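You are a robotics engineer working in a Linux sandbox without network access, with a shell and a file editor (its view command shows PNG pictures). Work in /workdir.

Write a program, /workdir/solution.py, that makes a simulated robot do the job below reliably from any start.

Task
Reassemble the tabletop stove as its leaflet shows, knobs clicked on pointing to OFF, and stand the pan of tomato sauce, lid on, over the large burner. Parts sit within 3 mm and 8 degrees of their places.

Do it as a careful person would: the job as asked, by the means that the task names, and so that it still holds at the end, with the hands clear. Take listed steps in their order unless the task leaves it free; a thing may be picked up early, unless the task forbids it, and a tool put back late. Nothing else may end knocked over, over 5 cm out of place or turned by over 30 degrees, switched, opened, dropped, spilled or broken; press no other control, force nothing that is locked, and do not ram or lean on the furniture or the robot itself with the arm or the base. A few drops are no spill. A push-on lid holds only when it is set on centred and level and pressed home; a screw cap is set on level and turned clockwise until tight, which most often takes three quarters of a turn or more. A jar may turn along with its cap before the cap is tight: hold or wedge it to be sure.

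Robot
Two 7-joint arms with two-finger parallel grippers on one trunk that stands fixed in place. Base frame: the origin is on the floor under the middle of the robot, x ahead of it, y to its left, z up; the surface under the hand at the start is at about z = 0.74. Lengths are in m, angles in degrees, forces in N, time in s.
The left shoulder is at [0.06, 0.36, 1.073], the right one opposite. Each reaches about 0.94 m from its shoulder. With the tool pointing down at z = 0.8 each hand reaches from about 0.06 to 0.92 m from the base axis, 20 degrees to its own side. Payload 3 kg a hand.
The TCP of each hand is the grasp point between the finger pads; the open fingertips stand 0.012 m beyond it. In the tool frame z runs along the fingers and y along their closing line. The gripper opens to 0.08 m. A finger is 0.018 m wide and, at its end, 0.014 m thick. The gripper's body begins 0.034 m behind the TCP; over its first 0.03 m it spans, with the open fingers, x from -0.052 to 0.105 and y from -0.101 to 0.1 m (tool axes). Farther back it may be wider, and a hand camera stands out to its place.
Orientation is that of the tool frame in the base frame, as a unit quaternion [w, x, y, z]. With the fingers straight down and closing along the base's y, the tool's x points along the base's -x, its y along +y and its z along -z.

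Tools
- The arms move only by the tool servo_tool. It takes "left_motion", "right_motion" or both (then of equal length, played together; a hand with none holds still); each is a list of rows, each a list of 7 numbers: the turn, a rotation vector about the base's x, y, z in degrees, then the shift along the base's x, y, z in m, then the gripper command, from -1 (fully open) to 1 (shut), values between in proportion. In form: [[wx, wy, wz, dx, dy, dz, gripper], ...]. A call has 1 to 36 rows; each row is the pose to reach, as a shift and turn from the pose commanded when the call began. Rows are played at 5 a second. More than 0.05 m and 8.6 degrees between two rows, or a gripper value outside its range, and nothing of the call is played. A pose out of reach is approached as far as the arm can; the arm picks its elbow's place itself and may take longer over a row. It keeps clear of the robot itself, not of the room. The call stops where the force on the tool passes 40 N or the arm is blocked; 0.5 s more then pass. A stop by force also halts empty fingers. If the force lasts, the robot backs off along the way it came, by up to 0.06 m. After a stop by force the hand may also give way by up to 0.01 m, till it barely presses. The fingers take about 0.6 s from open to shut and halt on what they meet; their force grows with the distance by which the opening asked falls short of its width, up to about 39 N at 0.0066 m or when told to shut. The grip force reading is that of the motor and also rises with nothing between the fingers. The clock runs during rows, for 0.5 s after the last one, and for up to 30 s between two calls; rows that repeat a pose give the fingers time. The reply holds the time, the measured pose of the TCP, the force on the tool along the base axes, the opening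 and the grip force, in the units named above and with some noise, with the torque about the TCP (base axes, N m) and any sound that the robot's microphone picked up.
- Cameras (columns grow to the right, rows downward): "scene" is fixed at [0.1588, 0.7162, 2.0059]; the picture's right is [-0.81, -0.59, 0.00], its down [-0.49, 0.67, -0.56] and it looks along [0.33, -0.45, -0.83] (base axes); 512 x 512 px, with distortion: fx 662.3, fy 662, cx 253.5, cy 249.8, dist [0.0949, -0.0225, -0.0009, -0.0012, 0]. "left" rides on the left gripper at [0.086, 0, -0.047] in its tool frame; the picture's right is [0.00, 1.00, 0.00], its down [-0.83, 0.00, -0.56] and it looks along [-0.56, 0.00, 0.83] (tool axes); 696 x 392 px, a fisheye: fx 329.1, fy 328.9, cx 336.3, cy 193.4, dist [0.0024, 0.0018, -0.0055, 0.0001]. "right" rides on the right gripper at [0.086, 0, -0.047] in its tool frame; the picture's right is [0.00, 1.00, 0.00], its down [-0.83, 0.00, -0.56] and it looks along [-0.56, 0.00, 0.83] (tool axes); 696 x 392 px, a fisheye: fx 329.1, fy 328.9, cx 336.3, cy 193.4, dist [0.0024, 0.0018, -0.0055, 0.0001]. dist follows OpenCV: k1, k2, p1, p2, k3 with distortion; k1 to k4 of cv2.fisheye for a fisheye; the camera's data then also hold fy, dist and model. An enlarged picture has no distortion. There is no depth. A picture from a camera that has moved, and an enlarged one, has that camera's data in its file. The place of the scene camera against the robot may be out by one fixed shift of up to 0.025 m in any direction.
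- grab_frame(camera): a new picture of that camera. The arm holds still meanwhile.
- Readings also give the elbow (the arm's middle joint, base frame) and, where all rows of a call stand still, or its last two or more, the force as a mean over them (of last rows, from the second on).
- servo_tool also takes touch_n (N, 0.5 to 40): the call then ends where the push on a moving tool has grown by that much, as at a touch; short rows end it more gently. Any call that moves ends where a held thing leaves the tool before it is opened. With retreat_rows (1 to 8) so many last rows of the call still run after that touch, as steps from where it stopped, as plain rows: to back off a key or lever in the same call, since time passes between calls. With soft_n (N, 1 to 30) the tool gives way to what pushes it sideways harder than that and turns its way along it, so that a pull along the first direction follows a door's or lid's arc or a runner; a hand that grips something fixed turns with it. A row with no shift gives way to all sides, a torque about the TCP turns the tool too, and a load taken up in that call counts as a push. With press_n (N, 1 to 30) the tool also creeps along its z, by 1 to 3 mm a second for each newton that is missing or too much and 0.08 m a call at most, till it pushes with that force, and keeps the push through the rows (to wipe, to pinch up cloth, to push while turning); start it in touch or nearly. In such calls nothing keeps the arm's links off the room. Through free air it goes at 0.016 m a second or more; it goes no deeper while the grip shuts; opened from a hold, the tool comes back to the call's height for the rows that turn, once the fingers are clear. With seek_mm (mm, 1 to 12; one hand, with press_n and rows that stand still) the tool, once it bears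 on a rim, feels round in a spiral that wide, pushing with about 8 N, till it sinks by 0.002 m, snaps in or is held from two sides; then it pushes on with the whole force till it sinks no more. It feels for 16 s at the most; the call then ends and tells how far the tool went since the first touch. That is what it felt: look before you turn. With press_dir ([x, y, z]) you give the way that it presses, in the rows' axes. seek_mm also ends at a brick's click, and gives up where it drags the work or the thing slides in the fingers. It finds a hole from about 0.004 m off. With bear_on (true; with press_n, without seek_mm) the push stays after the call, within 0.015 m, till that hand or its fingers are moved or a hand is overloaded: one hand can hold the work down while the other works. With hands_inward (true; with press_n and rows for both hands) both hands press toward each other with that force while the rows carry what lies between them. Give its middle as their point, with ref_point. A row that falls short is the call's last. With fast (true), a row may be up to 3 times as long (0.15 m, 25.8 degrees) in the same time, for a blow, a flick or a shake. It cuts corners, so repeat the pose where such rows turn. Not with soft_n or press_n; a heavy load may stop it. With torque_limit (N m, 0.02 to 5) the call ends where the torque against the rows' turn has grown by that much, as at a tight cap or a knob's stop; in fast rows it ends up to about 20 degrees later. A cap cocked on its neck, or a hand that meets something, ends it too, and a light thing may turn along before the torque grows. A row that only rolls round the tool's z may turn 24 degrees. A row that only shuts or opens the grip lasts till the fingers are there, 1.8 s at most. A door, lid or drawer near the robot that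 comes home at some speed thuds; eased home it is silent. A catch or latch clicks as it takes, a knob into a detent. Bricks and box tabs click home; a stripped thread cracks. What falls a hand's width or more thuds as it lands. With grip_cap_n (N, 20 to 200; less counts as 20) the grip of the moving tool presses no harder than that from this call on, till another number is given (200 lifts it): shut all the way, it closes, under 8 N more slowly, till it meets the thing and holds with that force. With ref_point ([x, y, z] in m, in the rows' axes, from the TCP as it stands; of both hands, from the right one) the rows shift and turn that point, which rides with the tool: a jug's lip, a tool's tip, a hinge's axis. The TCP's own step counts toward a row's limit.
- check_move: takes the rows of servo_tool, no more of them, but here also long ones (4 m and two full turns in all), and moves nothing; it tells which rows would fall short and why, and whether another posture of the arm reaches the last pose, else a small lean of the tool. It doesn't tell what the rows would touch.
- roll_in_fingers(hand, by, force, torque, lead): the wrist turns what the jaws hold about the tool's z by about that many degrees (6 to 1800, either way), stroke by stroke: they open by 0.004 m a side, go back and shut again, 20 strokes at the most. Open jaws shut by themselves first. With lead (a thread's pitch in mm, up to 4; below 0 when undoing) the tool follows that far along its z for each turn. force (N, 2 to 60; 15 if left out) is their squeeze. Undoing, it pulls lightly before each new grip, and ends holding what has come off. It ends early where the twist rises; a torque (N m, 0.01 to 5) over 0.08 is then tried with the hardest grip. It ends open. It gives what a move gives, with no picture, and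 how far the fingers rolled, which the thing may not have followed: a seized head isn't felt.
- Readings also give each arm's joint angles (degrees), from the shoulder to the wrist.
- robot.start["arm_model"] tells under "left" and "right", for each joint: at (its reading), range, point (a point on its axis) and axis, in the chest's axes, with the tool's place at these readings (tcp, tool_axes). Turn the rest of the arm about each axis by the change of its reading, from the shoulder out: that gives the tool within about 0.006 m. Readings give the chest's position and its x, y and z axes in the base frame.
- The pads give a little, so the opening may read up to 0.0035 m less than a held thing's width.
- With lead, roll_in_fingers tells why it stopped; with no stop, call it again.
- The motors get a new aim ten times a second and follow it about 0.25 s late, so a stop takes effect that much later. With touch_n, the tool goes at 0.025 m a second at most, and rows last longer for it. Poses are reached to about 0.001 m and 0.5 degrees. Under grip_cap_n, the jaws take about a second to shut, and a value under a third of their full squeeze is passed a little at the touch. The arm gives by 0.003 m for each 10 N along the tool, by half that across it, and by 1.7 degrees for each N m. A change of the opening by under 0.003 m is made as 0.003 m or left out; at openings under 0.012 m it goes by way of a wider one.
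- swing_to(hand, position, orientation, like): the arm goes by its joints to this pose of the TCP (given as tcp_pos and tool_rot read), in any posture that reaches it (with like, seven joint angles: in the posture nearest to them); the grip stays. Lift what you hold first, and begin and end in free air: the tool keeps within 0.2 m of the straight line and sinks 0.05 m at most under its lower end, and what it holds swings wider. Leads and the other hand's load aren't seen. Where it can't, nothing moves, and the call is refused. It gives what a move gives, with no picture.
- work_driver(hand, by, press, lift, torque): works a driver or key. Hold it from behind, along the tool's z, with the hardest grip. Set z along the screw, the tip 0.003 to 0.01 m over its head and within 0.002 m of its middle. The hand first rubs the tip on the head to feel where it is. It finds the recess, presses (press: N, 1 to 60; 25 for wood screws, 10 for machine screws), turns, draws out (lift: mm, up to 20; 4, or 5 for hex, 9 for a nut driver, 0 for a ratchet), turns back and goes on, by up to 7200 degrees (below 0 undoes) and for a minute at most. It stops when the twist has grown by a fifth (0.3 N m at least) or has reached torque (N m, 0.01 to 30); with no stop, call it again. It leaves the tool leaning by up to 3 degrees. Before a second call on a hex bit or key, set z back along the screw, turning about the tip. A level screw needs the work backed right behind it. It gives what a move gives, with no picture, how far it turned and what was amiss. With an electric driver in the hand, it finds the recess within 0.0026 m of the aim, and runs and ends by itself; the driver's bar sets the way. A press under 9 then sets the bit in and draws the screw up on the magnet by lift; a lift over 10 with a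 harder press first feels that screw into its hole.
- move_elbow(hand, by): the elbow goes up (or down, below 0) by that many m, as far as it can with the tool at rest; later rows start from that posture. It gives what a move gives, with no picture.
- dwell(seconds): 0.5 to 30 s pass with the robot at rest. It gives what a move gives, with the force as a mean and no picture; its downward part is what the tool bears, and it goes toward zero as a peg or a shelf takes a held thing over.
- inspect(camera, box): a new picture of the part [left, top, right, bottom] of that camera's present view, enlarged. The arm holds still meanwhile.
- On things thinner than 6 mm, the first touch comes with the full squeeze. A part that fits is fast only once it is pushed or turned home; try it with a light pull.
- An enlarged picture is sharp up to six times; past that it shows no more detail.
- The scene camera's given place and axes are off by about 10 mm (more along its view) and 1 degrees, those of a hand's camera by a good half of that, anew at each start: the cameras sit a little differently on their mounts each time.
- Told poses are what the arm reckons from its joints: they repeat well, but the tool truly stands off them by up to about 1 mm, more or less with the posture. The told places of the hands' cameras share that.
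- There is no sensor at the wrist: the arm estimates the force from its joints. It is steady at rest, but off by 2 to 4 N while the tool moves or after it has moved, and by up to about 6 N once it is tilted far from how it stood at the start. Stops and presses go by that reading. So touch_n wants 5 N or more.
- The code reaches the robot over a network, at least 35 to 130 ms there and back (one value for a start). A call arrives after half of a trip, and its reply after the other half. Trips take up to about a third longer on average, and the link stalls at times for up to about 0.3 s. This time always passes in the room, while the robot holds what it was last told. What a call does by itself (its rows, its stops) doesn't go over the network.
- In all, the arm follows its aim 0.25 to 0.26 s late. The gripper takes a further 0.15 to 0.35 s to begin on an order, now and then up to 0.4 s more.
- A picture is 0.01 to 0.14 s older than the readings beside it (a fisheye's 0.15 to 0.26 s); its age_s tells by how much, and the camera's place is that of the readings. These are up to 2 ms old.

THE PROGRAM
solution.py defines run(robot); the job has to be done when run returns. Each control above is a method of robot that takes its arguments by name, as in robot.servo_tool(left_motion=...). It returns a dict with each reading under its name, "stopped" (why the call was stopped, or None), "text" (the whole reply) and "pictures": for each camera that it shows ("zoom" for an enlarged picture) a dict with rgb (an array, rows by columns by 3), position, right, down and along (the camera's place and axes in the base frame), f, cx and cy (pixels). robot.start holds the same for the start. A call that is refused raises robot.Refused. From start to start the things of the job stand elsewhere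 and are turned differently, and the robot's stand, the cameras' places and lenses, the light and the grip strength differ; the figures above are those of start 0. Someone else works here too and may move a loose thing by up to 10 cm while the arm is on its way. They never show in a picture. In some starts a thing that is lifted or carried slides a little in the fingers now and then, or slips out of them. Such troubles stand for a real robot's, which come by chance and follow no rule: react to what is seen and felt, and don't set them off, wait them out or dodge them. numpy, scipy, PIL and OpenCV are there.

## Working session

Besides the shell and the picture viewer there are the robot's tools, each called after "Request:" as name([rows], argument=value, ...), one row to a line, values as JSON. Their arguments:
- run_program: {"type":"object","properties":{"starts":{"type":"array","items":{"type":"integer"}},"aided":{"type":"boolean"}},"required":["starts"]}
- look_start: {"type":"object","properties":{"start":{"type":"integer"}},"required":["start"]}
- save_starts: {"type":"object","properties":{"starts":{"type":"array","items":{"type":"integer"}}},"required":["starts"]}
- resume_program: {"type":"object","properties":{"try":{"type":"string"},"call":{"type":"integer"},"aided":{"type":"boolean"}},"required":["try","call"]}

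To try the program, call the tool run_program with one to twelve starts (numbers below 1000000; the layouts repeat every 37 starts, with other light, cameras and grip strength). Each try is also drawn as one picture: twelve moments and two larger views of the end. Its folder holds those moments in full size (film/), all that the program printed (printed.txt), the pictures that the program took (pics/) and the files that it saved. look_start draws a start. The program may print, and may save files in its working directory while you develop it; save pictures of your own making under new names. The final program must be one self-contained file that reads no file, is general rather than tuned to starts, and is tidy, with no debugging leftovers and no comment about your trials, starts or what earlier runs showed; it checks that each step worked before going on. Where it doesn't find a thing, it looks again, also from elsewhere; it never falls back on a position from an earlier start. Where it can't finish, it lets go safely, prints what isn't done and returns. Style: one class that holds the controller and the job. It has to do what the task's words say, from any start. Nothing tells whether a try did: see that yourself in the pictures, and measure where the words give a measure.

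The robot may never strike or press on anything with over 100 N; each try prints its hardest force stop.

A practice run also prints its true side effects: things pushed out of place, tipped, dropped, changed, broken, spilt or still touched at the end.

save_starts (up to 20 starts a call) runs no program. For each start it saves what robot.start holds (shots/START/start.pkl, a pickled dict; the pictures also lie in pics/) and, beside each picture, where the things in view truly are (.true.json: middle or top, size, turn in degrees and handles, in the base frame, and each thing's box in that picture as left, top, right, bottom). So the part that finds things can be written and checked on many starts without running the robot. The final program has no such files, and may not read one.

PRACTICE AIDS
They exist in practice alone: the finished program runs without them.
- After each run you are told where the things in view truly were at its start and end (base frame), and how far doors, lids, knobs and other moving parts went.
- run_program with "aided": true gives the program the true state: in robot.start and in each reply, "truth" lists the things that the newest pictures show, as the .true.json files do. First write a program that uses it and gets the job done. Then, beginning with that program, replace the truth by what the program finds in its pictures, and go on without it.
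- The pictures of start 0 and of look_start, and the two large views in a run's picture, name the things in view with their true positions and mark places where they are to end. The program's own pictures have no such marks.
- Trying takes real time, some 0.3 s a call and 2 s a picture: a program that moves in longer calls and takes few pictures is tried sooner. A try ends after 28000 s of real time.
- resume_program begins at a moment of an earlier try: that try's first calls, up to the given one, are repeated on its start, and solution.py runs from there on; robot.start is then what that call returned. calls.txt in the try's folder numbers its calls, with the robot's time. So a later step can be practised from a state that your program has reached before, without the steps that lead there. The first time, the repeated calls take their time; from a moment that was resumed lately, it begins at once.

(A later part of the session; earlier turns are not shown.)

```bash
cd /workdir; cat src/f_job.py
```

```text
# ---------------------------------------------------------------- the job

PARKED = {"left": (0.55, 0.58, 1.07), "right": (0.55, -0.56, 1.07)}
PLAIN_JOINTS = [0, 0, 0, 120, 0, 60, 0]
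LOOKOUTS = {"right": [(0.5, -0.12), (0.76, -0.12), (0.73, -0.4), (0.44, -0.42)],
            "left": [(0.46, 0.3), (0.74, 0.38), (0.76, 0.1)]}
LOOKOUT_HEIGHT = 0.99
# Views of the stove for the left hand: y of the point looked at, distance, and the hand's yaw and pitch.
STOVE_VIEWS = ((-0.07, 0.22, -20, 0), (0.12, 0.2, 30, 20), (0.07, 0.22, 55, 0),
               (0.12, 0.2, -100, 0), (0.0, 0.22, -190, 12), (0.07, 0.32, -110, 0))
# Shifts in mm along the hand's x and y, and turns, with which to try a part that catches on a rim.
NUDGES = ((0, 0, 0), (0, 0, 0), (0.7, 0, 2), (-0.7, 0, -2), (0, 0.7, -2), (0, -0.7, 2), (1, 1, 0), (-1, -1, 0), (1, -1, 0), (-1, 1, 0))
OPEN = 0.08
KIT = [*["tube"] * 3, *(f"{size} {name}" for name in ("crown", "cap") for size in SIZES), *["knob"] * 3, *["stand"] * 3, "pan", "lid"]
HANDLE_BEARING = 110  # of the pan on the stove, as the leaflet draws it
PAN_SEAT = 52  # mm over the stove's top
STOPOVER_COST = 1.0
TRIES = 20  # how many moves a step may take
ARM_GIVE = 0.3 * MM  # for each newton


class Trouble(Exception):
    """A step did not work out."""


def on_table(part):
    return part.pose is not None and part.pose[2, 3] < TABLE + 4 * MM and tilt_of(part.pose) < 4


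def astray(part):
    """Tell whether a loose part lies askew or on top of something."""
    return part.pose is not None and not (part.place or on_table(part) or part.kind == "pan")


def target_of(place):
    return place.base.pose @ place.pose


def unfilled(steps):
    """The empty places of the first step that has any."""
    return next((empty for step in steps if (empty := [place for place in step if not place.part])), [])


class StoveJob:
    """Drives the two arms through the steps of the leaflet."""

    def __init__(self, robot):
        self.robot = robot
        self.readings = dict(robot.start)
        self.grip = {hand: OPEN for hand in HANDS}
        self.mount = {hand: MOUNT for hand in HANDS}
        self.stove = Record(kind="stove", pose=None, place=None)
        self.parts = [Record(kind=kind, pose=None, place=None, losses=0) for kind in KIT]
        self.steps = []  # the places of each step that has been begun
        self.clutter = np.zeros(MAP_SHAPE)
        self.hand = "right"
        self.held = None
        self.mishaps = []  # spots where a part may lie that has fallen or does not sit right
        self.sounds = ""
        self.surveyed = False
        self.setbacks = 0

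    # ------------------------------------------------------------ moving the working hand

    def pose(self, hand=None):
        hand = hand or self.hand
        w, x, y, z = self.readings[f"{hand}_tool_rot"]
        pose = frame(*self.readings[f"{hand}_tcp_pos"])
        pose[:3, :3] = Rotation.from_quat([x, y, z, w]).as_matrix() * [-1, 1, -1]
        return pose

    def gap(self):
        return self.readings[f"{self.hand}_finger_gap"]

    def use(self, hand):
        """Go on with this empty hand, once the other is parked and its own shoulder is not wound up."""
        other = HANDS[hand == "left"]
        if norm(self.pose(other)[:3, 3] - PARKED[other]) > 0.02:
            self.hand = other
            self.travel(frame(*PARKED[other]))
        self.hand = hand
        if abs(self.readings[f"{hand}_joint angles"][2]) > 60:
            self.travel(frame(*LOOKOUTS[hand][0], 1.08))
            log("unwind", self.readings[f"{hand}_joint angles"])  # dbg
            self.readings.update(self.call(self.robot.swing_to, hand=hand, position=self.readings[f"{hand}_tcp_pos"],
                                           orientation=self.readings[f"{hand}_tool_rot"], like=PLAIN_JOINTS))
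            log("    to", self.readings[f"{hand}_joint angles"])  # dbg

    def call(self, control, **arguments):
        try:
            return control(**arguments)
        except self.robot.Refused as refusal:
            raise Trouble(f"the robot refused: {refusal}") from refusal

    def play(self, poses, **guards):
        """Play one row for each pose, and feel whether a held part is still there. Gives why the rows were stopped."""
        start = self.pose()
        command = float(np.clip(1 - 2 * self.grip[self.hand] / OPEN, -1, 1))
        turns = Rotation.from_matrix(poses[:, :3, :3] @ start[:3, :3].T).as_rotvec(degrees=True)
        rows = [[*row, command] for row in np.c_[turns, poses[:, :3, 3] - start[:3, 3]].tolist()]
        reply = self.call(self.robot.servo_tool, **{f"{self.hand}_motion": rows}, **guards)
        self.readings.update(reply)
        self.sounds += str(reply.get("heard", ""))
        if reply["stopped"] or reply.get("heard"): log("   !", str(reply["stopped"]).split(": ")[-1][:45], reply.get("heard"))  # dbg
        if self.held and (self.gap() < self.held.gap - 3 * MM or "left the tool" in str(reply["stopped"])):
            lost, self.held = self.held, None
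            before, after = start @ lost.pose, self.pose() @ lost.pose
            self.suspect(after[:3, 3] + np.clip((before - after)[:3, 3], -0.05, 0.05))
            raise Trouble(f"the {lost.part.kind} slipped out of the fingers")
        return reply["stopped"]

    def follow(self, leg, pace=1.0, rest=0):
        """Move through a run of stances, easing in and out, then rest for some rows."""
        slack = posture(self.hand, frame_of(leg)).slack
        if slack.min() < min(LEAST_SLACK, slack[0] - 0.1):
            raise Trouble(f"the {self.hand} arm cannot reach where it should go")
        steps = np.diff(leg, axis=0)
        rows = np.maximum(norm(steps[:, :3], axis=1) / 0.045, norm(steps[:, 3:], axis=1) / 7) * 1.3 / pace
        rows = np.r_[0, np.cumsum(rows + 1e-9)]
        for start, end in pairwise(np.linspace(0, rows[-1], int(rows[-1] // 30) + 2)):
            time = np.linspace(0, 1, int(end - start) + 2)[1:]
            reached = start + (end - start) * np.r_[time - 0.3 * np.sin(2 * np.pi * time) / (2 * np.pi), np.ones(rest)]
            stances = np.column_stack([np.interp(reached, rows, column) for column in leg.T])
            stopped = self.play(frame_of(stances))
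            miss = twist_of(inv(frame_of(stances[-1])) @ self.pose())
            if norm(miss[:3]) > 3 * MM: log("   miss", (miss[:3] / MM).round(1), np.degrees(miss[3:]).round(1))  # dbg
            if max(norm(miss[:3]) / (5 * MM), norm(miss[3:]) / np.radians(3)) > (1 if stopped else 3):
                raise Trouble(f"the {self.hand} arm was held up on its way")

    def move(self, pose, pace=1.0, rest=0):
        """Move straight to a pose nearby."""
        start, goal = stance_of(self.pose()), stance_of(pose)
        goal[3] = start[3] + wrap(goal[3] - start[3])
        self.follow(np.array([start, goal]), pace, rest)

    def travel(self, pose, pace=1.0, rest=0):
        """Bring the hand, with what it holds, to a pose by a way that is clear."""
        points = skin(hand_shape(max(self.gap(), self.grip[self.hand])), 6 * MM)
        if self.held:
            points = load_points(self.held.part.kind, self.held.pose, self.gap())
        ends = [stance_for(self.hand, end) for end in (self.pose(), pose)]
        route = best_route(self.hand, *ends, self.obstacles(), points)
        legs = [leg for leg in route.legs if abs(leg[-1] - leg[0]).max() > 3 * MM] or route.legs[-1:]
        for leg in legs:
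            self.follow(leg, pace, rest if leg is legs[-1] else 0)

    def lower(self, pose, step, touch, press=0.0):
        """Sink to a pose, lining up over it first, and press that far past it for a moment.

        A touch ends the move. Gives how far above the pose the hand has stayed.
        """
        up = way_out(pose)
        start, goal, way = stance_of(self.pose()), stance_of(pose), np.r_[up, 0, 0, 0]
        free = self.readings[f"{self.hand}_contact_force"][2]  # dbg
        goal[3] = start[3] + wrap(goal[3] - start[3])
        height = (start - goal) @ way
        count = int(np.clip((height + press) / step + 1, 3, 34))
        stances = goal + np.outer(np.r_[np.linspace(height, -press, count + 1)[1:], -press], way)
        stances[0] += (start - goal - height * way) / 2
        touched = self.play(frame_of(stances), touch_n=touch)
        short = (self.pose() - pose)[:3, 3] @ up
        log("   short", round(short / MM, 1), "off", ((self.pose() - pose)[:2, 3] / MM).round(1), "push", round(self.readings[f"{self.hand}_contact_force"][2] - free, 1))  # dbg
        if not touched and short + press > 2 * MM:
            self.play(np.tile(raised(self.pose(), short + press - 0.5 * MM, up), (2, 1, 1)))
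        return short

    def set_grip(self, gap):
        self.grip[self.hand] = gap
        self.play(np.tile(self.pose(), (3, 1, 1)))

    def scene(self, *without):
        """The shapes and poses of all things that stand somewhere."""
        return [(SHAPES[thing.kind], thing.pose) for thing in [self.stove, *self.parts]
                if thing.pose is not None and not any(thing is other for other in without)]

    def around(self, point, *without):
        """The things that may hide a point from a camera nearby."""
        return [(solids, pose) for solids, pose in self.scene(*without) if solids is STOVE or norm(pose[:3, 3] - point) < 0.22]

    def obstacles(self, *without):
        return relief(self.scene(*without), self.clutter)

    # ------------------------------------------------------------ looking

    def look(self, points=None):
        """A picture from the hand's camera: its whole view, or enlarged round some points."""
        hand, pose = self.hand, self.pose()
        if points is None:
            picture = self.call(self.robot.grab_frame, camera=hand)["pictures"][hand]
        else:
            whole = view_of(self.robot.start["pictures"][hand], pose, self.mount[hand], 0)
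            size = np.array(whole.image.shape[1::-1])
            pixels = np.clip(project(whole, points), 0, size)
            half = int(np.clip(np.ptp(pixels, axis=0).max() / 2 + 15, 58, size[1] // 2))
            middle = np.clip((pixels.min(0) + pixels.max(0)) / 2, half, size - half).astype(int)
            box = np.r_[middle - half, middle + half].tolist()
            picture = self.call(self.robot.inspect, camera=hand, box=box)["pictures"]["zoom"]
        return view_of(picture, pose, self.mount[hand], self.gap())

    def facing(self, point, distance, yaw, pitch=0.0):
        """The pose of the hand whose camera looks straight at a point."""
        turned = frame(yaw=yaw, pitch=pitch)
        return frame(*point - apply(turned @ self.mount[self.hand], np.array([0, 0, distance]))) @ turned

    def look_from(self, pose):
        self.grip[self.hand] = OPEN
        self.travel(pose, rest=2)
        return self.look()

    def views_round(self, point):
        """Views of a spot and what lies round it, from three sides."""
        self.grip[self.hand] = OPEN
        poses = np.array([self.facing(point, 0.27, yaw, pitch) for yaw in range(-180, 180, 15) for pitch in (-15, 0, 20, 40)])
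        cost, yaws = effort(self.hand, poses, OPEN, self.obstacles())
        sights, views = (poses @ self.mount[self.hand])[:, :3, 2], []
        cost += tilt_of(poses) / 15
        if cost.min() == np.inf:
            raise Trouble(f"the {self.hand} camera cannot get near enough")
        for _ in range(3):
            best = (cost + abs(yaws - stance_for(self.hand, self.pose())[3]) / 100).argmin()
            self.travel(poses[best], rest=2)
            views.append(self.look(point + 0.16 * np.vstack([np.eye(3)[:2], -np.eye(3)[:2]])))
            cost += 30 * np.maximum(0.7 - norm(sights - sights[best], axis=1), 0)
        return views

    def lookouts(self, hand):
        """Poses from which a hand overlooks its side of the table; after each setback they are turned anew."""
        return [frame(*spot, LOOKOUT_HEIGHT, (0, 30, -30)[self.setbacks % 3]) for spot in LOOKOUTS[hand]]

    def calibrate(self):
        """Measure how the hand's camera sits on its mount, and where the stove is, from views of the stove."""
        side = 1 if self.hand == "left" else -1
        views, fits = [], []
        for y, distance, yaw, pitch in STOVE_VIEWS:
            point = apply(self.stove.pose, np.array([-0.01, side * y, 0]))
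            pose = self.facing(point, distance, side * yaw, pitch)
            if posture(self.hand, pose).slack > 0:
                self.travel(pose, rest=2)
                view = self.look(point + 0.12 * np.vstack([np.eye(3)[:2], -np.eye(3)[:2]]))
                found = fit_stove(view, self.stove.pose)
                if found.found > 0.55:
                    views.append(view)
                    fits.append(found)
        if len(views) < 4:
            raise Trouble(f"the {self.hand} camera cannot make out the stove")
        correction, pose, error = calibrate(views, fits)
        log(self.hand, "calibrated", show(pose), round(error, 2), [round(f.found, 2) for f in fits])  # dbg
        if error > 2:
            raise Trouble(f"the {self.hand} camera's views of the stove do not agree")
        self.mount[self.hand] = self.mount[self.hand] @ correction
        self.stove.pose = frame(*stance_of(pose)[:4])

    def survey(self):
        """Find the stove, the loose parts and whatever else is on the table."""
        views = []
        for hand in sorted(HANDS, key=lambda hand: hand != self.hand):
            self.use(hand)
            own = [self.look_from(pose) for pose in self.lookouts(hand)]
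            if all(mount is MOUNT for mount in self.mount.values()):
                self.stove.pose = spot_stove(own[0])
            if self.mount[hand] is MOUNT:
                self.calibrate()
            for view in own:
                view.camera = view.hand @ self.mount[hand]
            views += own
        for part in self.parts:
            if on_table(part):
                part.pose = None
        self.detect(views)
        self.clutter = clutter(views, self.scene())
        self.surveyed = True

    def missing(self):
        return [part for part in self.parts if part.pose is None and not (self.held and self.held.part is part)]

    def detect(self, views):
        """Look for the missing parts on the table."""
        known, candidates = self.scene(), []
        for kind in {part.kind for part in self.missing()}:
            for score, spot in hints(views, kind, known, 2 + KIT.count(kind)):
                near = best_views(views, np.r_[spot, TABLE + LOOKS[kind][1] * MM], known)
                if near:
                    found = settle(near, kind, frame(*spot, TABLE), known)
                    candidates.append(Record(kind=kind, pose=found.pose, found=found.found, score=score * found.found ** 2))
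        for candidate in sorted(candidates, key=lambda candidate: -candidate.score):
            wanted = [part for part in self.missing() if part.kind == candidate.kind]
            apart = all(norm(pose[:3, 3] - candidate.pose[:3, 3]) > 0.02 for _, pose in self.scene())
< truncated lines 290-497 >
... into its place; if it catches on a rim, ease off and try beside it.

        A catch may swivel it in the fingers. After a large swivel it is drawn off straight, to be taken anew.
        """
        height, pitch = place.depth + 4 * MM, stance_of(self.pose())[4]
        for nudge in NUDGES:
            goal = self.line_up(place, height, nudge)
            if abs(stance_of(goal)[4] - pitch) > 10.5 or tilt_of(goal @ self.held.pose) > 5:
                break
            short = self.lower(goal, 1.5 * MM, 12, 1 * MM)
            if short < (3 if place.kind == "knob" else 1.4) * MM:
                return goal
            height = short + 2 * MM
            self.move(raised(self.pose(), 2 * MM), 0.2)
            self.look_at_load()
        self.move(raised(self.line_up(place, height), place.depth + 0.01), 0.2)
        raise Trouble(f"the {place.kind} does not go into its place")

    def click_on(self, goal):
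        """Push the held knob home, no harder than it takes to hear it snap."""
        for force in (20, 26, 32):
            if "snap" not in self.sounds:
                self.lower(goal, 1.5 * MM, force, (force + 10) * ARM_GIVE)
        if "snap" not in self.sounds:
            raise Trouble("the knob does not click on")

    def put(self, place):
        """Set the held part into its place, let go, and count it as fitted if it is seen to sit right."""
        part, self.sounds = self.held.part, ""
        self.travel(raised(self.hand_for(target_of(place)), place.depth + 0.04), self.held.pace, rest=2)
        try:
            high = self.look_at_load(self.marks(place))
            self.measure_base(place, [high])
            self.move(raised(self.hand_for(target_of(place)), place.depth + 0.008), self.held.pace / 3, rest=2)
            low = self.look_at_load(self.marks(place))
            if place.base is self.stove:  # any other base is mostly hidden by now
                self.measure_base(place, [high, low])
            goal = self.slide_in(place)
            if part.kind == "knob":
                self.click_on(goal)
        except Trouble:
            self.suspect(target_of(place)[:3, 3])
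            raise
        self.let_go()
        view = self.look(np.vstack([apply(part.pose, skin(SHAPES[part.kind], 0.02)), self.marks(place)]))
        if not self.sits_right(part, place, [view]):
            self.confirm(part, place)
        part.place, place.part = place, part

    def sits_right(self, part, place, views):
        """Measure where the views show a part, and tell whether that is in its place."""
        self.measure_base(place, views)
        target = target_of(place)
        others = self.around(target[:3, 3], part)
        found = recheck_turn(views, part.kind, fit(views, SHAPES[part.kind], target, SEATED, others), 25, SEATED, others)
        error = twist_of(inv(target) @ found.pose)
        log("   CHECK", part.kind, (error[:3] / MM).round(1), np.degrees(error[3:]).round(1), round(found.found, 2), found.points)  # dbg
        part.pose = found.pose
        return (found.found > 0.45 and norm(error[:3]) < 2.5 * MM and error[2] < 1.5 * MM
                and norm(error[3:5]) < np.radians(3) and abs(error[5]) < np.radians(5))

    def confirm(self, part, place):
        """Make sure, from three sides, that a part sits in its place."""
        if not self.sits_right(part, place, self.views_round(part.pose[:3, 3])):
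            self.lose(part)
            raise Trouble(f"the {part.kind} does not sit right")

    def push_pan(self, pan, plan):
        """Push the pan with shut fingers, and see where it has gone."""
        sweep, shift = inv(pan.pose) @ plan.poses, inv(pan.pose) @ plan.result
        log("push", show(pan.pose), "to", show(plan.result), round(plan.cost, 1))  # dbg
        self.approach(pan, plan.hand, plan.poses[0], 0)
        sweep = stance_for(self.hand, pan.pose @ sweep)
        if self.lower(frame_of(sweep[0]), 5 * MM, 9) > 3 * MM:
            raise Trouble("the hand met something on its way down to the pan")
        guess, pan.pose = pan.pose @ shift, None
        self.follow(sweep, 0.2)
        self.follow(np.array([sweep[-1], (sweep[-1] + sweep[-2]) / 2]), 0.2)
        self.move(raised(self.pose(), HOVER), 0.5, rest=2)
        found = settle([self.look()], "pan", guess, self.scene(), 0.02)
        log("   pushed", show(found.pose), "guess", show(guess), round(found.found, 2), found.points)  # dbg
        if found.found < 0.4:
            raise Trouble("the pan is not where it should be")
        pan.pose = found.pose

    # ------------------------------------------------------------ the steps

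    def leaflet(self):
        """The leaflet's steps one by one, each as the places that it fills.

        A place lies on a base and is known by marks on it; its part slides in over a depth.
        """
        def on_stove(kind, size, height, depth, yaw=0):
            x, marks = (SPINDLE_X, SPINDLES) if kind == "knob" else (BURNER_X, BURNERS)
            return Record(kind=kind, base=self.stove, marks=marks[size], depth=depth * MM, part=None,
                          pose=frame(x * MM, SIZES[size][1] * MM, height * MM, yaw))

        def on_part(kind, below, height, depth):
            return Record(kind=kind, base=below.part, marks=SHAPES[below.kind], depth=depth * MM, part=None, pose=frame(z=height * MM))

        yield (tubes := [on_stove("tube", size, 3.8, 12) for size in SIZES])
        crowns = [on_stove(f"{size} crown", size, 16, 18) for size in SIZES]
        for crown, tube in zip(crowns, tubes):
            crown.pose[:2, 3] = (crown.pose + inv(self.stove.pose) @ tube.part.pose)[:2, 3] / 2
        yield crowns
        yield [on_part(f"{size} cap", crown, 15, 4) for size, crown in zip(SIZES, crowns)]
        yield [on_stove("knob", size, 2, 12) for size in SIZES]
        yield [on_stove("stand", size, 0.3, 5) for size in SIZES]
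        yield [pan := on_stove("pan", "large", PAN_SEAT, 3, HANDLE_BEARING)]
        yield [on_part("lid", pan, 39.8, 5)]

    def free_spots(self, part, yaws, origin):
        """Where a part can stand for a while.

        That is on the table, and for the pan also over the middle burner. A small part that has fallen
        over is stood up on a corner of the stove, where the hand has room to lean.
        """
        maps = self.obstacles(part)
        spots = table_spots(part.kind, yaws[0], origin, maps)
        if part.kind == "pan":
            spots.append(apply(self.stove.pose, np.array([BURNER_X, 0, PAN_SEAT]) * MM))
        if part.kind in ("tube", "knob") and tilt_of(origin) > 45:
            spots = apply(self.stove.pose, np.array(list(product((-82, 82), (-197, 197), [0]))) * MM)
        return roomy(part.kind, np.array([frame(*spot, yaw) for spot in spots for yaw in yaws]), maps)

    def plan_away(self, part):
        """The best way to carry a part to another free spot. A tube that cannot be stood up is laid where it can."""
        maps, yaws = self.obstacles(part), stance_of(np.array([self.stove.pose, part.pose]))[:, 3]
        if part.kind not in SYMMETRY:
            yaws = [0]
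        elif part.kind == "knob":
            yaws = np.arange(0, 360, 30)
        poses = [part.pose, upended(*SHAPES["tube"], part.pose)] if part.kind == "tube" else [part.pose]

        def best(spots):
            plans = [plan_carry(part.kind, pose, spot, maps, LITTLE_CARE) for pose, spot in product(poses, spots)]
            return min(plans, key=lambda plan: plan.cost, default=Record(cost=np.inf))

        plan = best(spot for spot in self.free_spots(part, yaws, part.pose) if astray(part) or norm((spot - part.pose)[:2, 3]) > 0.05)
        if plan.cost == np.inf and part.kind == "tube" and tilt_of(part.pose) > 45:
            plan = best(frame(*spot, 90) @ inv(ON_FLANK) for spot in table_spots("lid", 0, part.pose, maps)[1:])
        return plan

    def clear_away(self, parts):
        """Carry the first of these parts that a hand can take to another free spot. Tells whether there was one."""
        for part in parts:
            plan = self.plan_away(part)
            log("clear", part.kind, show(part.pose), round(plan.cost, 1))  # dbg
            if plan.cost < np.inf:
                log(f"{self.readings['time_s']:.0f}s", part.kind, show(part.pose), "->", "away", plan.hand, stance_of(plan.take)[3:].round(), stance_of(plan.put).round(3), round(plan.cost, 1))  # dbg
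                part.pose = plan.origin
                self.carry(part, plan, None)
                return True
        return False

    def make_way(self, part):
        """Clear away a loose neighbour of a part that no hand can take."""
        distances = {norm((other.pose - part.pose)[:2, 3]): other for other in self.parts
                     if other is not part and not other.place and other.kind != "pan"}
        if not self.clear_away([distances[key] for key in sorted(distances) if key < 0.13]):
            if astray(part):
                self.lose(part)
            raise Trouble(f"there is no way to carry the {part.kind}")

    def choose(self, places):
        """Which part to carry next, to which place (none for a stopover), and how."""
        parts = [part for part in self.parts if not part.place and any(part.kind == place.kind for place in places)]
        plans = np.full((len(parts), len(places)), Record(cost=np.inf))
        for i, part in enumerate(parts):
            maps = self.obstacles(part)
            for j, place in enumerate(places):
                if place.kind == part.kind:
                    plans[i, j] = plan_carry(part.kind, part.pose, target_of(place), maps)
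        cost = np.array([[min(plan.cost, 20) + 100 * (part.kind != place.kind) for plan, place in zip(row, places)]
                         for row, part in zip(plans, parts)])
        i, j = min(zip(*linear_sum_assignment(cost)), key=lambda at: cost[at] + (getattr(plans[at], "hand", None) != self.hand))
        part, place, plan = parts[i], places[j], plans[i, j]
        if plan.cost > 5:
            target = target_of(place)
            turns = (0, -15, -30) if part.kind == "pan" else (0, 45, -45) if "crown" in part.kind else (0,)
            spots = self.free_spots(part, np.add(turns, stance_of(target)[3]), part.pose)
            other = plan_stopover(part.kind, part.pose, target, spots, self.obstacles(part))
            if other.cost + STOPOVER_COST < plan.cost:
                place, plan = None, other
        if plan.cost < np.inf: log(f"{self.readings['time_s']:.0f}s", part.kind, show(part.pose), "->", "place" if place else "stopover", plan.hand, stance_of(plan.take)[3:].round(), stance_of(plan.put).round(3), round(plan.cost, 1))  # dbg
        return part, place, plan

    def free_hand(self):
        """After a setback: stand whatever is still held on a free spot, and rise clear."""
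        if self.held:
            part, maps = self.held.part, self.obstacles()
            spots = self.free_spots(part, stance_of(self.held.origin)[3] + np.arange(0, 360, 15), self.held.origin)
            cost, yaw = effort(self.hand, np.reshape([self.hand_over(spot) for spot in spots], (-1, 4, 4)), self.gap(), maps)
            cost += abs(yaw - stance_for(self.hand, self.pose())[3]) / 200 + norm(spots[:, :3, 3] - self.pose()[:3, 3], axis=1)
            self.move(raised(self.pose(), 0.02), 0.2)
            if cost.min(initial=np.inf) == np.inf:
                raise Trouble(f"there is nowhere to stand the {part.kind}")
            self.set_down(spots[cost.argmin()])
        elif self.pose()[2, 3] < LOOKOUT_HEIGHT - HOVER:
            self.let_go()

    def carry(self, part, plan, place):
        """Carry a part to a place, or to the plan's own target if there is none."""
        if place and part.kind == "pan":  # the pan will hide its burner
            self.use(plan.hand)
            self.travel(raised(plan.put, 0.02), rest=2)
            self.measure_base(place, [self.look(self.marks(place))])
        if not self.take(part, plan):
            return
        if not place:
            self.set_down(plan.target @ plan.turn)
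            return
        place.pose = place.pose @ plan.turn
        self.put(place)
        if part.kind == "lid":
            self.confirm(place.base, place.base.place)

    def advance(self):
        """Make one move toward filling the places of the steps that have been begun."""
        if not self.surveyed:
            self.survey()
        self.search()
        strays = sorted(filter(astray, self.parts), key=lambda part: -apply(part.pose, skin(SHAPES[part.kind], 0.02))[:, 2].max())
        if self.clear_away(strays):
            return
        if self.missing():
            raise Trouble("cannot find the " + " and the ".join(part.kind for part in self.missing()))
        if strays:
            self.make_way(strays[0])
            return
        places, pan = unfilled(self.steps), self.parts[KIT.index("pan")]
        if places[0].kind == "pan" and on_table(pan) and (plan := plan_push(pan.pose, self.obstacles(pan), self.obstacles())):
            self.push_pan(pan, plan)
            return
        part, place, plan = self.choose(places)
        if plan.cost < np.inf:
            self.carry(part, plan, place)
        else:
            self.make_way(part)

    def complete(self, step):
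        """Fill the places of a step, and first any of an earlier step that have become empty."""
        self.steps.append(step)
        troubled = False
        for _ in range(TRIES):
            try:
                if troubled:
                    self.free_hand()
                troubled = False
                self.advance()
            except Trouble as trouble:
                log("TROUBLE", trouble)  # dbg
                print(f"Setback: {trouble}.")
                # A missing part explains a setback. Without one, the whole table is looked over again.
                self.surveyed &= bool(self.missing())
                self.setbacks, troubled = self.setbacks + 1, True
            if not unfilled(self.steps):
                return True
        return False

    def withdraw(self):
        """Let go of whatever is still held where it has something to stand on, and park the hand."""
        with suppress(Trouble):
            self.free_hand()
        with suppress(Trouble):
            if self.held:
                self.lower(raised(self.pose(), TABLE - (self.pose() @ self.held.pose)[2, 3]), 5 * MM, 9)
                self.let_go()
        with suppress(Trouble):
            self.travel(frame(*PARKED[self.hand]))

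    def run(self):
        for step in self.leaflet():
            if not self.complete(step):
                break
        self.withdraw()
        left = [part.kind for part in self.parts if not part.place]
        print(f"Not done. Still to be fitted: {', '.join(left)}." if left else "The stove is assembled and the lidded pan stands on it.")


def run(robot):
    StoveJob(robot).run()
```

```bash
cd /workdir; sed -n 286,500p src/f_job.py
```

```text
                    candidates.append(Record(kind=kind, pose=found.pose, found=found.found, score=score * found.found ** 2))
        for candidate in sorted(candidates, key=lambda candidate: -candidate.score):
            wanted = [part for part in self.missing() if part.kind == candidate.kind]
            apart = all(norm(pose[:3, 3] - candidate.pose[:3, 3]) > 0.02 for _, pose in self.scene())
            if wanted and apart and candidate.found > 0.52 and candidate.score > LOOKS[candidate.kind][4]:
                wanted[0].pose = frame(*candidate.pose[:2, 3], TABLE, stance_of(candidate.pose)[3])
                self.clutter[cv2.dilate(footprints([(SHAPES[candidate.kind], candidate.pose)]), np.ones((21, 21))) > 0] = 0
                log("found", candidate.kind, show(candidate.pose), round(candidate.found, 2), round(candidate.score, 2))  # dbg

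    def notice(self, view):
        """Tell whether a loose part that the view should show has gone from its place."""
        for part in self.parts:
            if part.pose is not None and not part.place and norm(part.pose[:3, 3] - view.camera[:3, 3]) < 0.3:
                others = self.around(part.pose[:3, 3], part)
                if best_views([view], part.pose[:3, 3] + (0, 0, 0.01), others):
                    found = fit([view], SHAPES[part.kind], part.pose, others=others, reaches=(2.5, 1.5, 1))
                    if found.points > 40 and found.found < 0.4:
                        log("   gone", part.kind, found.points, round(found.found, 2))  # dbg
                        self.lose(part)
        return bool(self.missing())

    def suspect(self, spot):
        """Note a spot for a closer look."""
        if all(norm((spot - other)[:2]) > 0.06 for other in self.mishaps):
            self.mishaps.append(spot)

    def lose(self, part):
        """Forget where a part is, and count all that was fitted over it as loose again."""
        for other in self.parts[KIT.index(part.kind):]:
            if other.place and norm((other.pose - part.pose)[:2, 3]) < 0.02:
                other.place.part, other.place = None, None
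        if part.losses or not on_table(part):
            self.suspect(part.pose[:3, 3])
        part.pose, part.losses = None, part.losses + 1

    def recover(self, views, point):
        """Look for the missing parts round a point, however they lie; those that are fitted last come first."""
        for part in self.missing()[::-1]:
            seats = [target_of(place) for step in self.steps for place in step
                     if place.kind == part.kind and not place.part and place.base.pose is not None]
            dump(self, views, part.kind, point)  # dbg
            found = locate(views, part.kind, point, self.scene(), [seat for seat in seats if norm(seat[:3, 3] - point) < 0.2])
            log("located", part.kind, show(found.pose), round(found.found, 2))  # dbg
            if found.found > least_found(part.kind):
                part.pose = raised(found.pose, max(TABLE - underside(SHAPES[part.kind], found.pose), 0))
                if on_table(part):
                    part.pose = frame(*part.pose[:2, 3], TABLE, stance_of(part.pose)[3])

    def examine(self, spot):
        """Look round a spot for the missing parts and, once there are none, for any that have been knocked out of place."""
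        point = np.r_[spot[:2], TABLE + 0.04]
        self.use("left" if spot[1] > 0.15 else "right" if spot[1] < -0.15 else self.hand)
        views = self.views_round(point)
        self.recover(views, point)
        for part in self.parts[::-1]:
            if not self.missing() and norm(part.pose[:2, 3] - point[:2]) < 0.17:
                found = fit(views, SHAPES[part.kind], part.pose, SEATED, self.around(part.pose[:3, 3], part))
                log("   still", part.kind, bool(part.place), ((found.pose - part.pose)[:3, 3] / MM).round(1), round(tilt_of(inv(part.pose) @ found.pose), 1), round(found.found, 2), found.points)  # dbg
                moved = found.found > 0.5 and norm((found.pose - part.pose)[:3, 3]) > 2.5 * MM
                if found.points > 100 and (moved or found.found < least_found(part.kind) - 0.12):
                    self.lose(part)
                    self.recover(views, point)

    def search(self):
        """Look for the missing parts: at the mishaps, from where the hand is, from all the lookouts, and closely all over."""
        mishaps, self.mishaps = self.mishaps, []
        for spot in mishaps:
            self.examine(spot)
        if not self.missing():
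            return
        here = self.pose()
        stations = [(self.hand, raised(here, max(0.93 - here[2, 3], 0)))]
        for hand in sorted(HANDS, key=lambda hand: hand != self.hand):
            stations += [(hand, pose) for pose in sorted(self.lookouts(hand), key=lambda pose: norm((pose - here)[:2, 3]))]
        views = []
        for hand, pose in stations:
            if self.missing():
                self.use(hand)
                views.append(self.look_from(pose))
                self.detect(views)
        for spot in sorted(product((0.52, 0.76), (-0.46, -0.22, 0.02, 0.26)), key=lambda spot: norm(spot - here[:2, 3])):
            if self.missing():
                self.examine(spot)
        for spot in mishaps:  # for another look, at what the missing parts may have knocked
            self.suspect(spot)

    # ------------------------------------------------------------ handling a part

    def approach(self, part, hand, pose, gap):
        """Bring a hand over its pose at a part and see that the part is there. Gives the view."""
        self.use(hand)
        self.grip[hand] = gap
        self.travel(raised(pose, HOVER, way_out(pose)), rest=2)
        view, others = self.look(), self.around(part.pose[:3, 3], part)
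        if self.notice(view):
            raise Trouble("something has been moved")
        found = fit([view], SHAPES[part.kind], part.pose, others=others)
        turned = settle([view], part.kind, part.pose, others)
        if turned.found > found.found + 0.03:
            found = turned
        log("   above", show(found.pose), round(found.found, 2), found.points, "turned" if found is turned else "")  # dbg
        if found.found < least_found(part.kind) - 0.08:
            self.lose(part)
            raise Trouble(f"the {part.kind} is not where it was")
        part.pose = found.pose
        return view

    def take(self, part, plan):
        """Pick a part up. Gives False, and leaves it, if it turns out to stand otherwise than the plan has it."""
        solids, grasp = SHAPES[part.kind], inv(plan.origin) @ plan.take
        views = [self.approach(part, plan.hand, plan.take, plan.width + FINGER_PLAY)]
        if norm(twist_of(inv(plan.origin) @ part.pose)[3:]) > np.radians(8):
            return False
        others = self.around(part.pose[:3, 3], part)
        if self.lower(part.pose @ grasp, 5 * MM, 9) > 3 * MM:
            raise Trouble(f"the hand met something on its way down to the {part.kind}")
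        views.append(self.look(apply(part.pose, skin(solids, 0.02))))
        near = fit(views[1:], solids, part.pose, others=others)
        if near.points > 40 and near.found < 0.5:
            self.lose(part)
            raise Trouble(f"the {part.kind} is not between the fingers")
        part.pose = fit(views, solids, part.pose, (2 * MM, 2 * MM, 2 * MM, 0.3, 0.3, 5), others).pose
        log("   close", show(part.pose), round(near.found, 2), near.points, "off", (twist_of(inv(self.pose()) @ part.pose @ grasp)[:3] / MM).round(1))  # dbg
        if norm((part.pose @ grasp - self.pose())[:3, 3]) > 0.8 * MM:
            self.move(part.pose @ grasp)
        hold = inv(self.pose()) @ part.pose
        hold[1, 3] = inv(grasp)[1, 3]
        self.set_grip(0)
        log("   gap", self.gap(), "of", plan.width)  # dbg
        if abs(self.gap() - plan.width) > 4 * MM:
            raise Trouble(f"the fingers did not close on the {part.kind}")
        pitch = stance_of(plan.put)[4]
        self.held = Record(part=part, pose=hold, gap=self.gap(), origin=part.pose, pace=0.45 if part.kind == "pan" else 0.9,
                           pitches=(min(pitch - 4, -20), max(pitch + 4, 45)), blocked=False)
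        part.pose = None
        self.move(raised(self.pose(), 0.02), self.held.pace / 3)
        return True

    def look_at_load(self, *also):
        """Look at the held part, and at some points near it, and measure how it sits in the fingers."""
        solids = SHAPES[self.held.part.kind]
        view = self.look(np.vstack([apply(self.pose() @ self.held.pose, skin(solids, 0.02)), *also]))
        found = fit_held(view, self.held.part.kind, self.held.pose)
        change = twist_of(inv(view.hand) @ found.pose @ inv(self.held.pose)); log("   hold", (change[:3] / MM).round(1), np.degrees(change[3:]).round(1), round(found.found, 2), found.points)  # dbg
        if found.found > 0.45:
            self.held.pose = inv(view.hand) @ found.pose
        view.fingers = view.fingers + placed(solids, self.held.pose)
        return view

    def marks(self, place):
        return apply(place.base.pose, skin(place.marks, 0.02))

    def measure_base(self, place, views):
        """Measure where the thing stands that a place is on, if the views show enough of it."""
        base, target = place.base, target_of(place)
        others = self.around(target[:3, 3], base)
        found = fit(views, place.marks, base.pose, (2 * MM, 2 * MM, 1 * MM, 0.05, 0.05, 0.2), others, pivot=target)
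        log("   base", ((found.pose @ place.pose - target)[:3, 3] / MM).round(1), round(found.found, 2), found.points)  # dbg
        if found.points < 60:
            return
        if found.found < 0.35:
            raise Trouble(f"the place for the {place.kind} is not where it was")
        for part in self.parts:
            if part.place and base is self.stove:
                part.pose = found.pose @ inv(base.pose) @ part.pose
        base.pose = found.pose

    def hand_for(self, target):
        """The pose of the hand that has the held part at a target, and level as far as the hand may lean."""
        yaw, pitch = stance_of(target @ inv(self.held.pose))[3:5]
        pitch = np.clip(pitch, *self.held.pitches)
        turned = frame(yaw=yaw, pitch=np.arange(pitch, max(pitch, 0) + 0.5))
        poses = frame(*target[:3, 3]) @ turned @ frame(*-self.held.pose[:3, 3])
        return poses[np.argmax(posture(self.hand, poses).slack > 0)]

    def hand_over(self, spot):
        """The pose of the hand that stands the held part on a spot, or as low there as it and the fingertips can go."""
        pose = self.hand_for(spot)
        solids = SHAPES[self.held.part.kind]
        load = hand_shape(self.gap())[:2] + placed(solids, self.held.pose)
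        return raised(pose, max(underside(solids, spot) - underside(load, pose), 0))

    def let_go(self):
        """Open the fingers a little and rise clear of what was between them."""
        if self.held:
            self.held.part.pose, self.held = self.pose() @ self.held.pose, None
        self.set_grip(self.gap() + FINGER_PLAY)
        self.move(raised(self.pose(), 0.02, way_out(self.pose())), 0.2)
        self.move(raised(self.pose(), HOVER - 0.02), rest=2)

    def set_down(self, spot):
        """Stand the held part on a free spot and let go."""
        part = self.held.part
        self.travel(raised(self.hand_over(spot), 0.015), self.held.pace, rest=2)
        self.look_at_load()
        self.move(raised(self.hand_over(spot), 0.01), self.held.pace / 3)
        if self.lower(self.hand_over(spot), 1.5 * MM, 9, 1.5 * MM) > 7 * MM and not self.held.blocked:
            self.held.blocked = True  # if the next spot is no better, something hangs under the part
            self.clutter[footprints([(SHAPES[part.kind], spot)]) > 0] = CLUTTER_HEIGHT
            raise Trouble(f"something is in the way of the {part.kind}")
        self.let_go()
        part.pose = frame(*(part.pose - spot)[:2, 3]) @ spot

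    def line_up(self, place, height, nudge=(0, 0, 0)):
        """Hold the part level at a height over its place. Gives the pose of the hand that has it in there."""
        goal = self.hand_for(target_of(place) @ frame(yaw=nudge[2]))
        goal[:2, 3] += unit(goal[:2, :2].T).T @ nudge[:2] * MM
        self.move(raised(goal, height), 0.2)
        return goal

    def slide_in(self, place):
        """Lower the held part into its place; if it catches on a rim, ease off and try beside it.

        A catch may swivel it in the fingers. After a large swivel it is drawn off straight, to be taken anew.
        """
```

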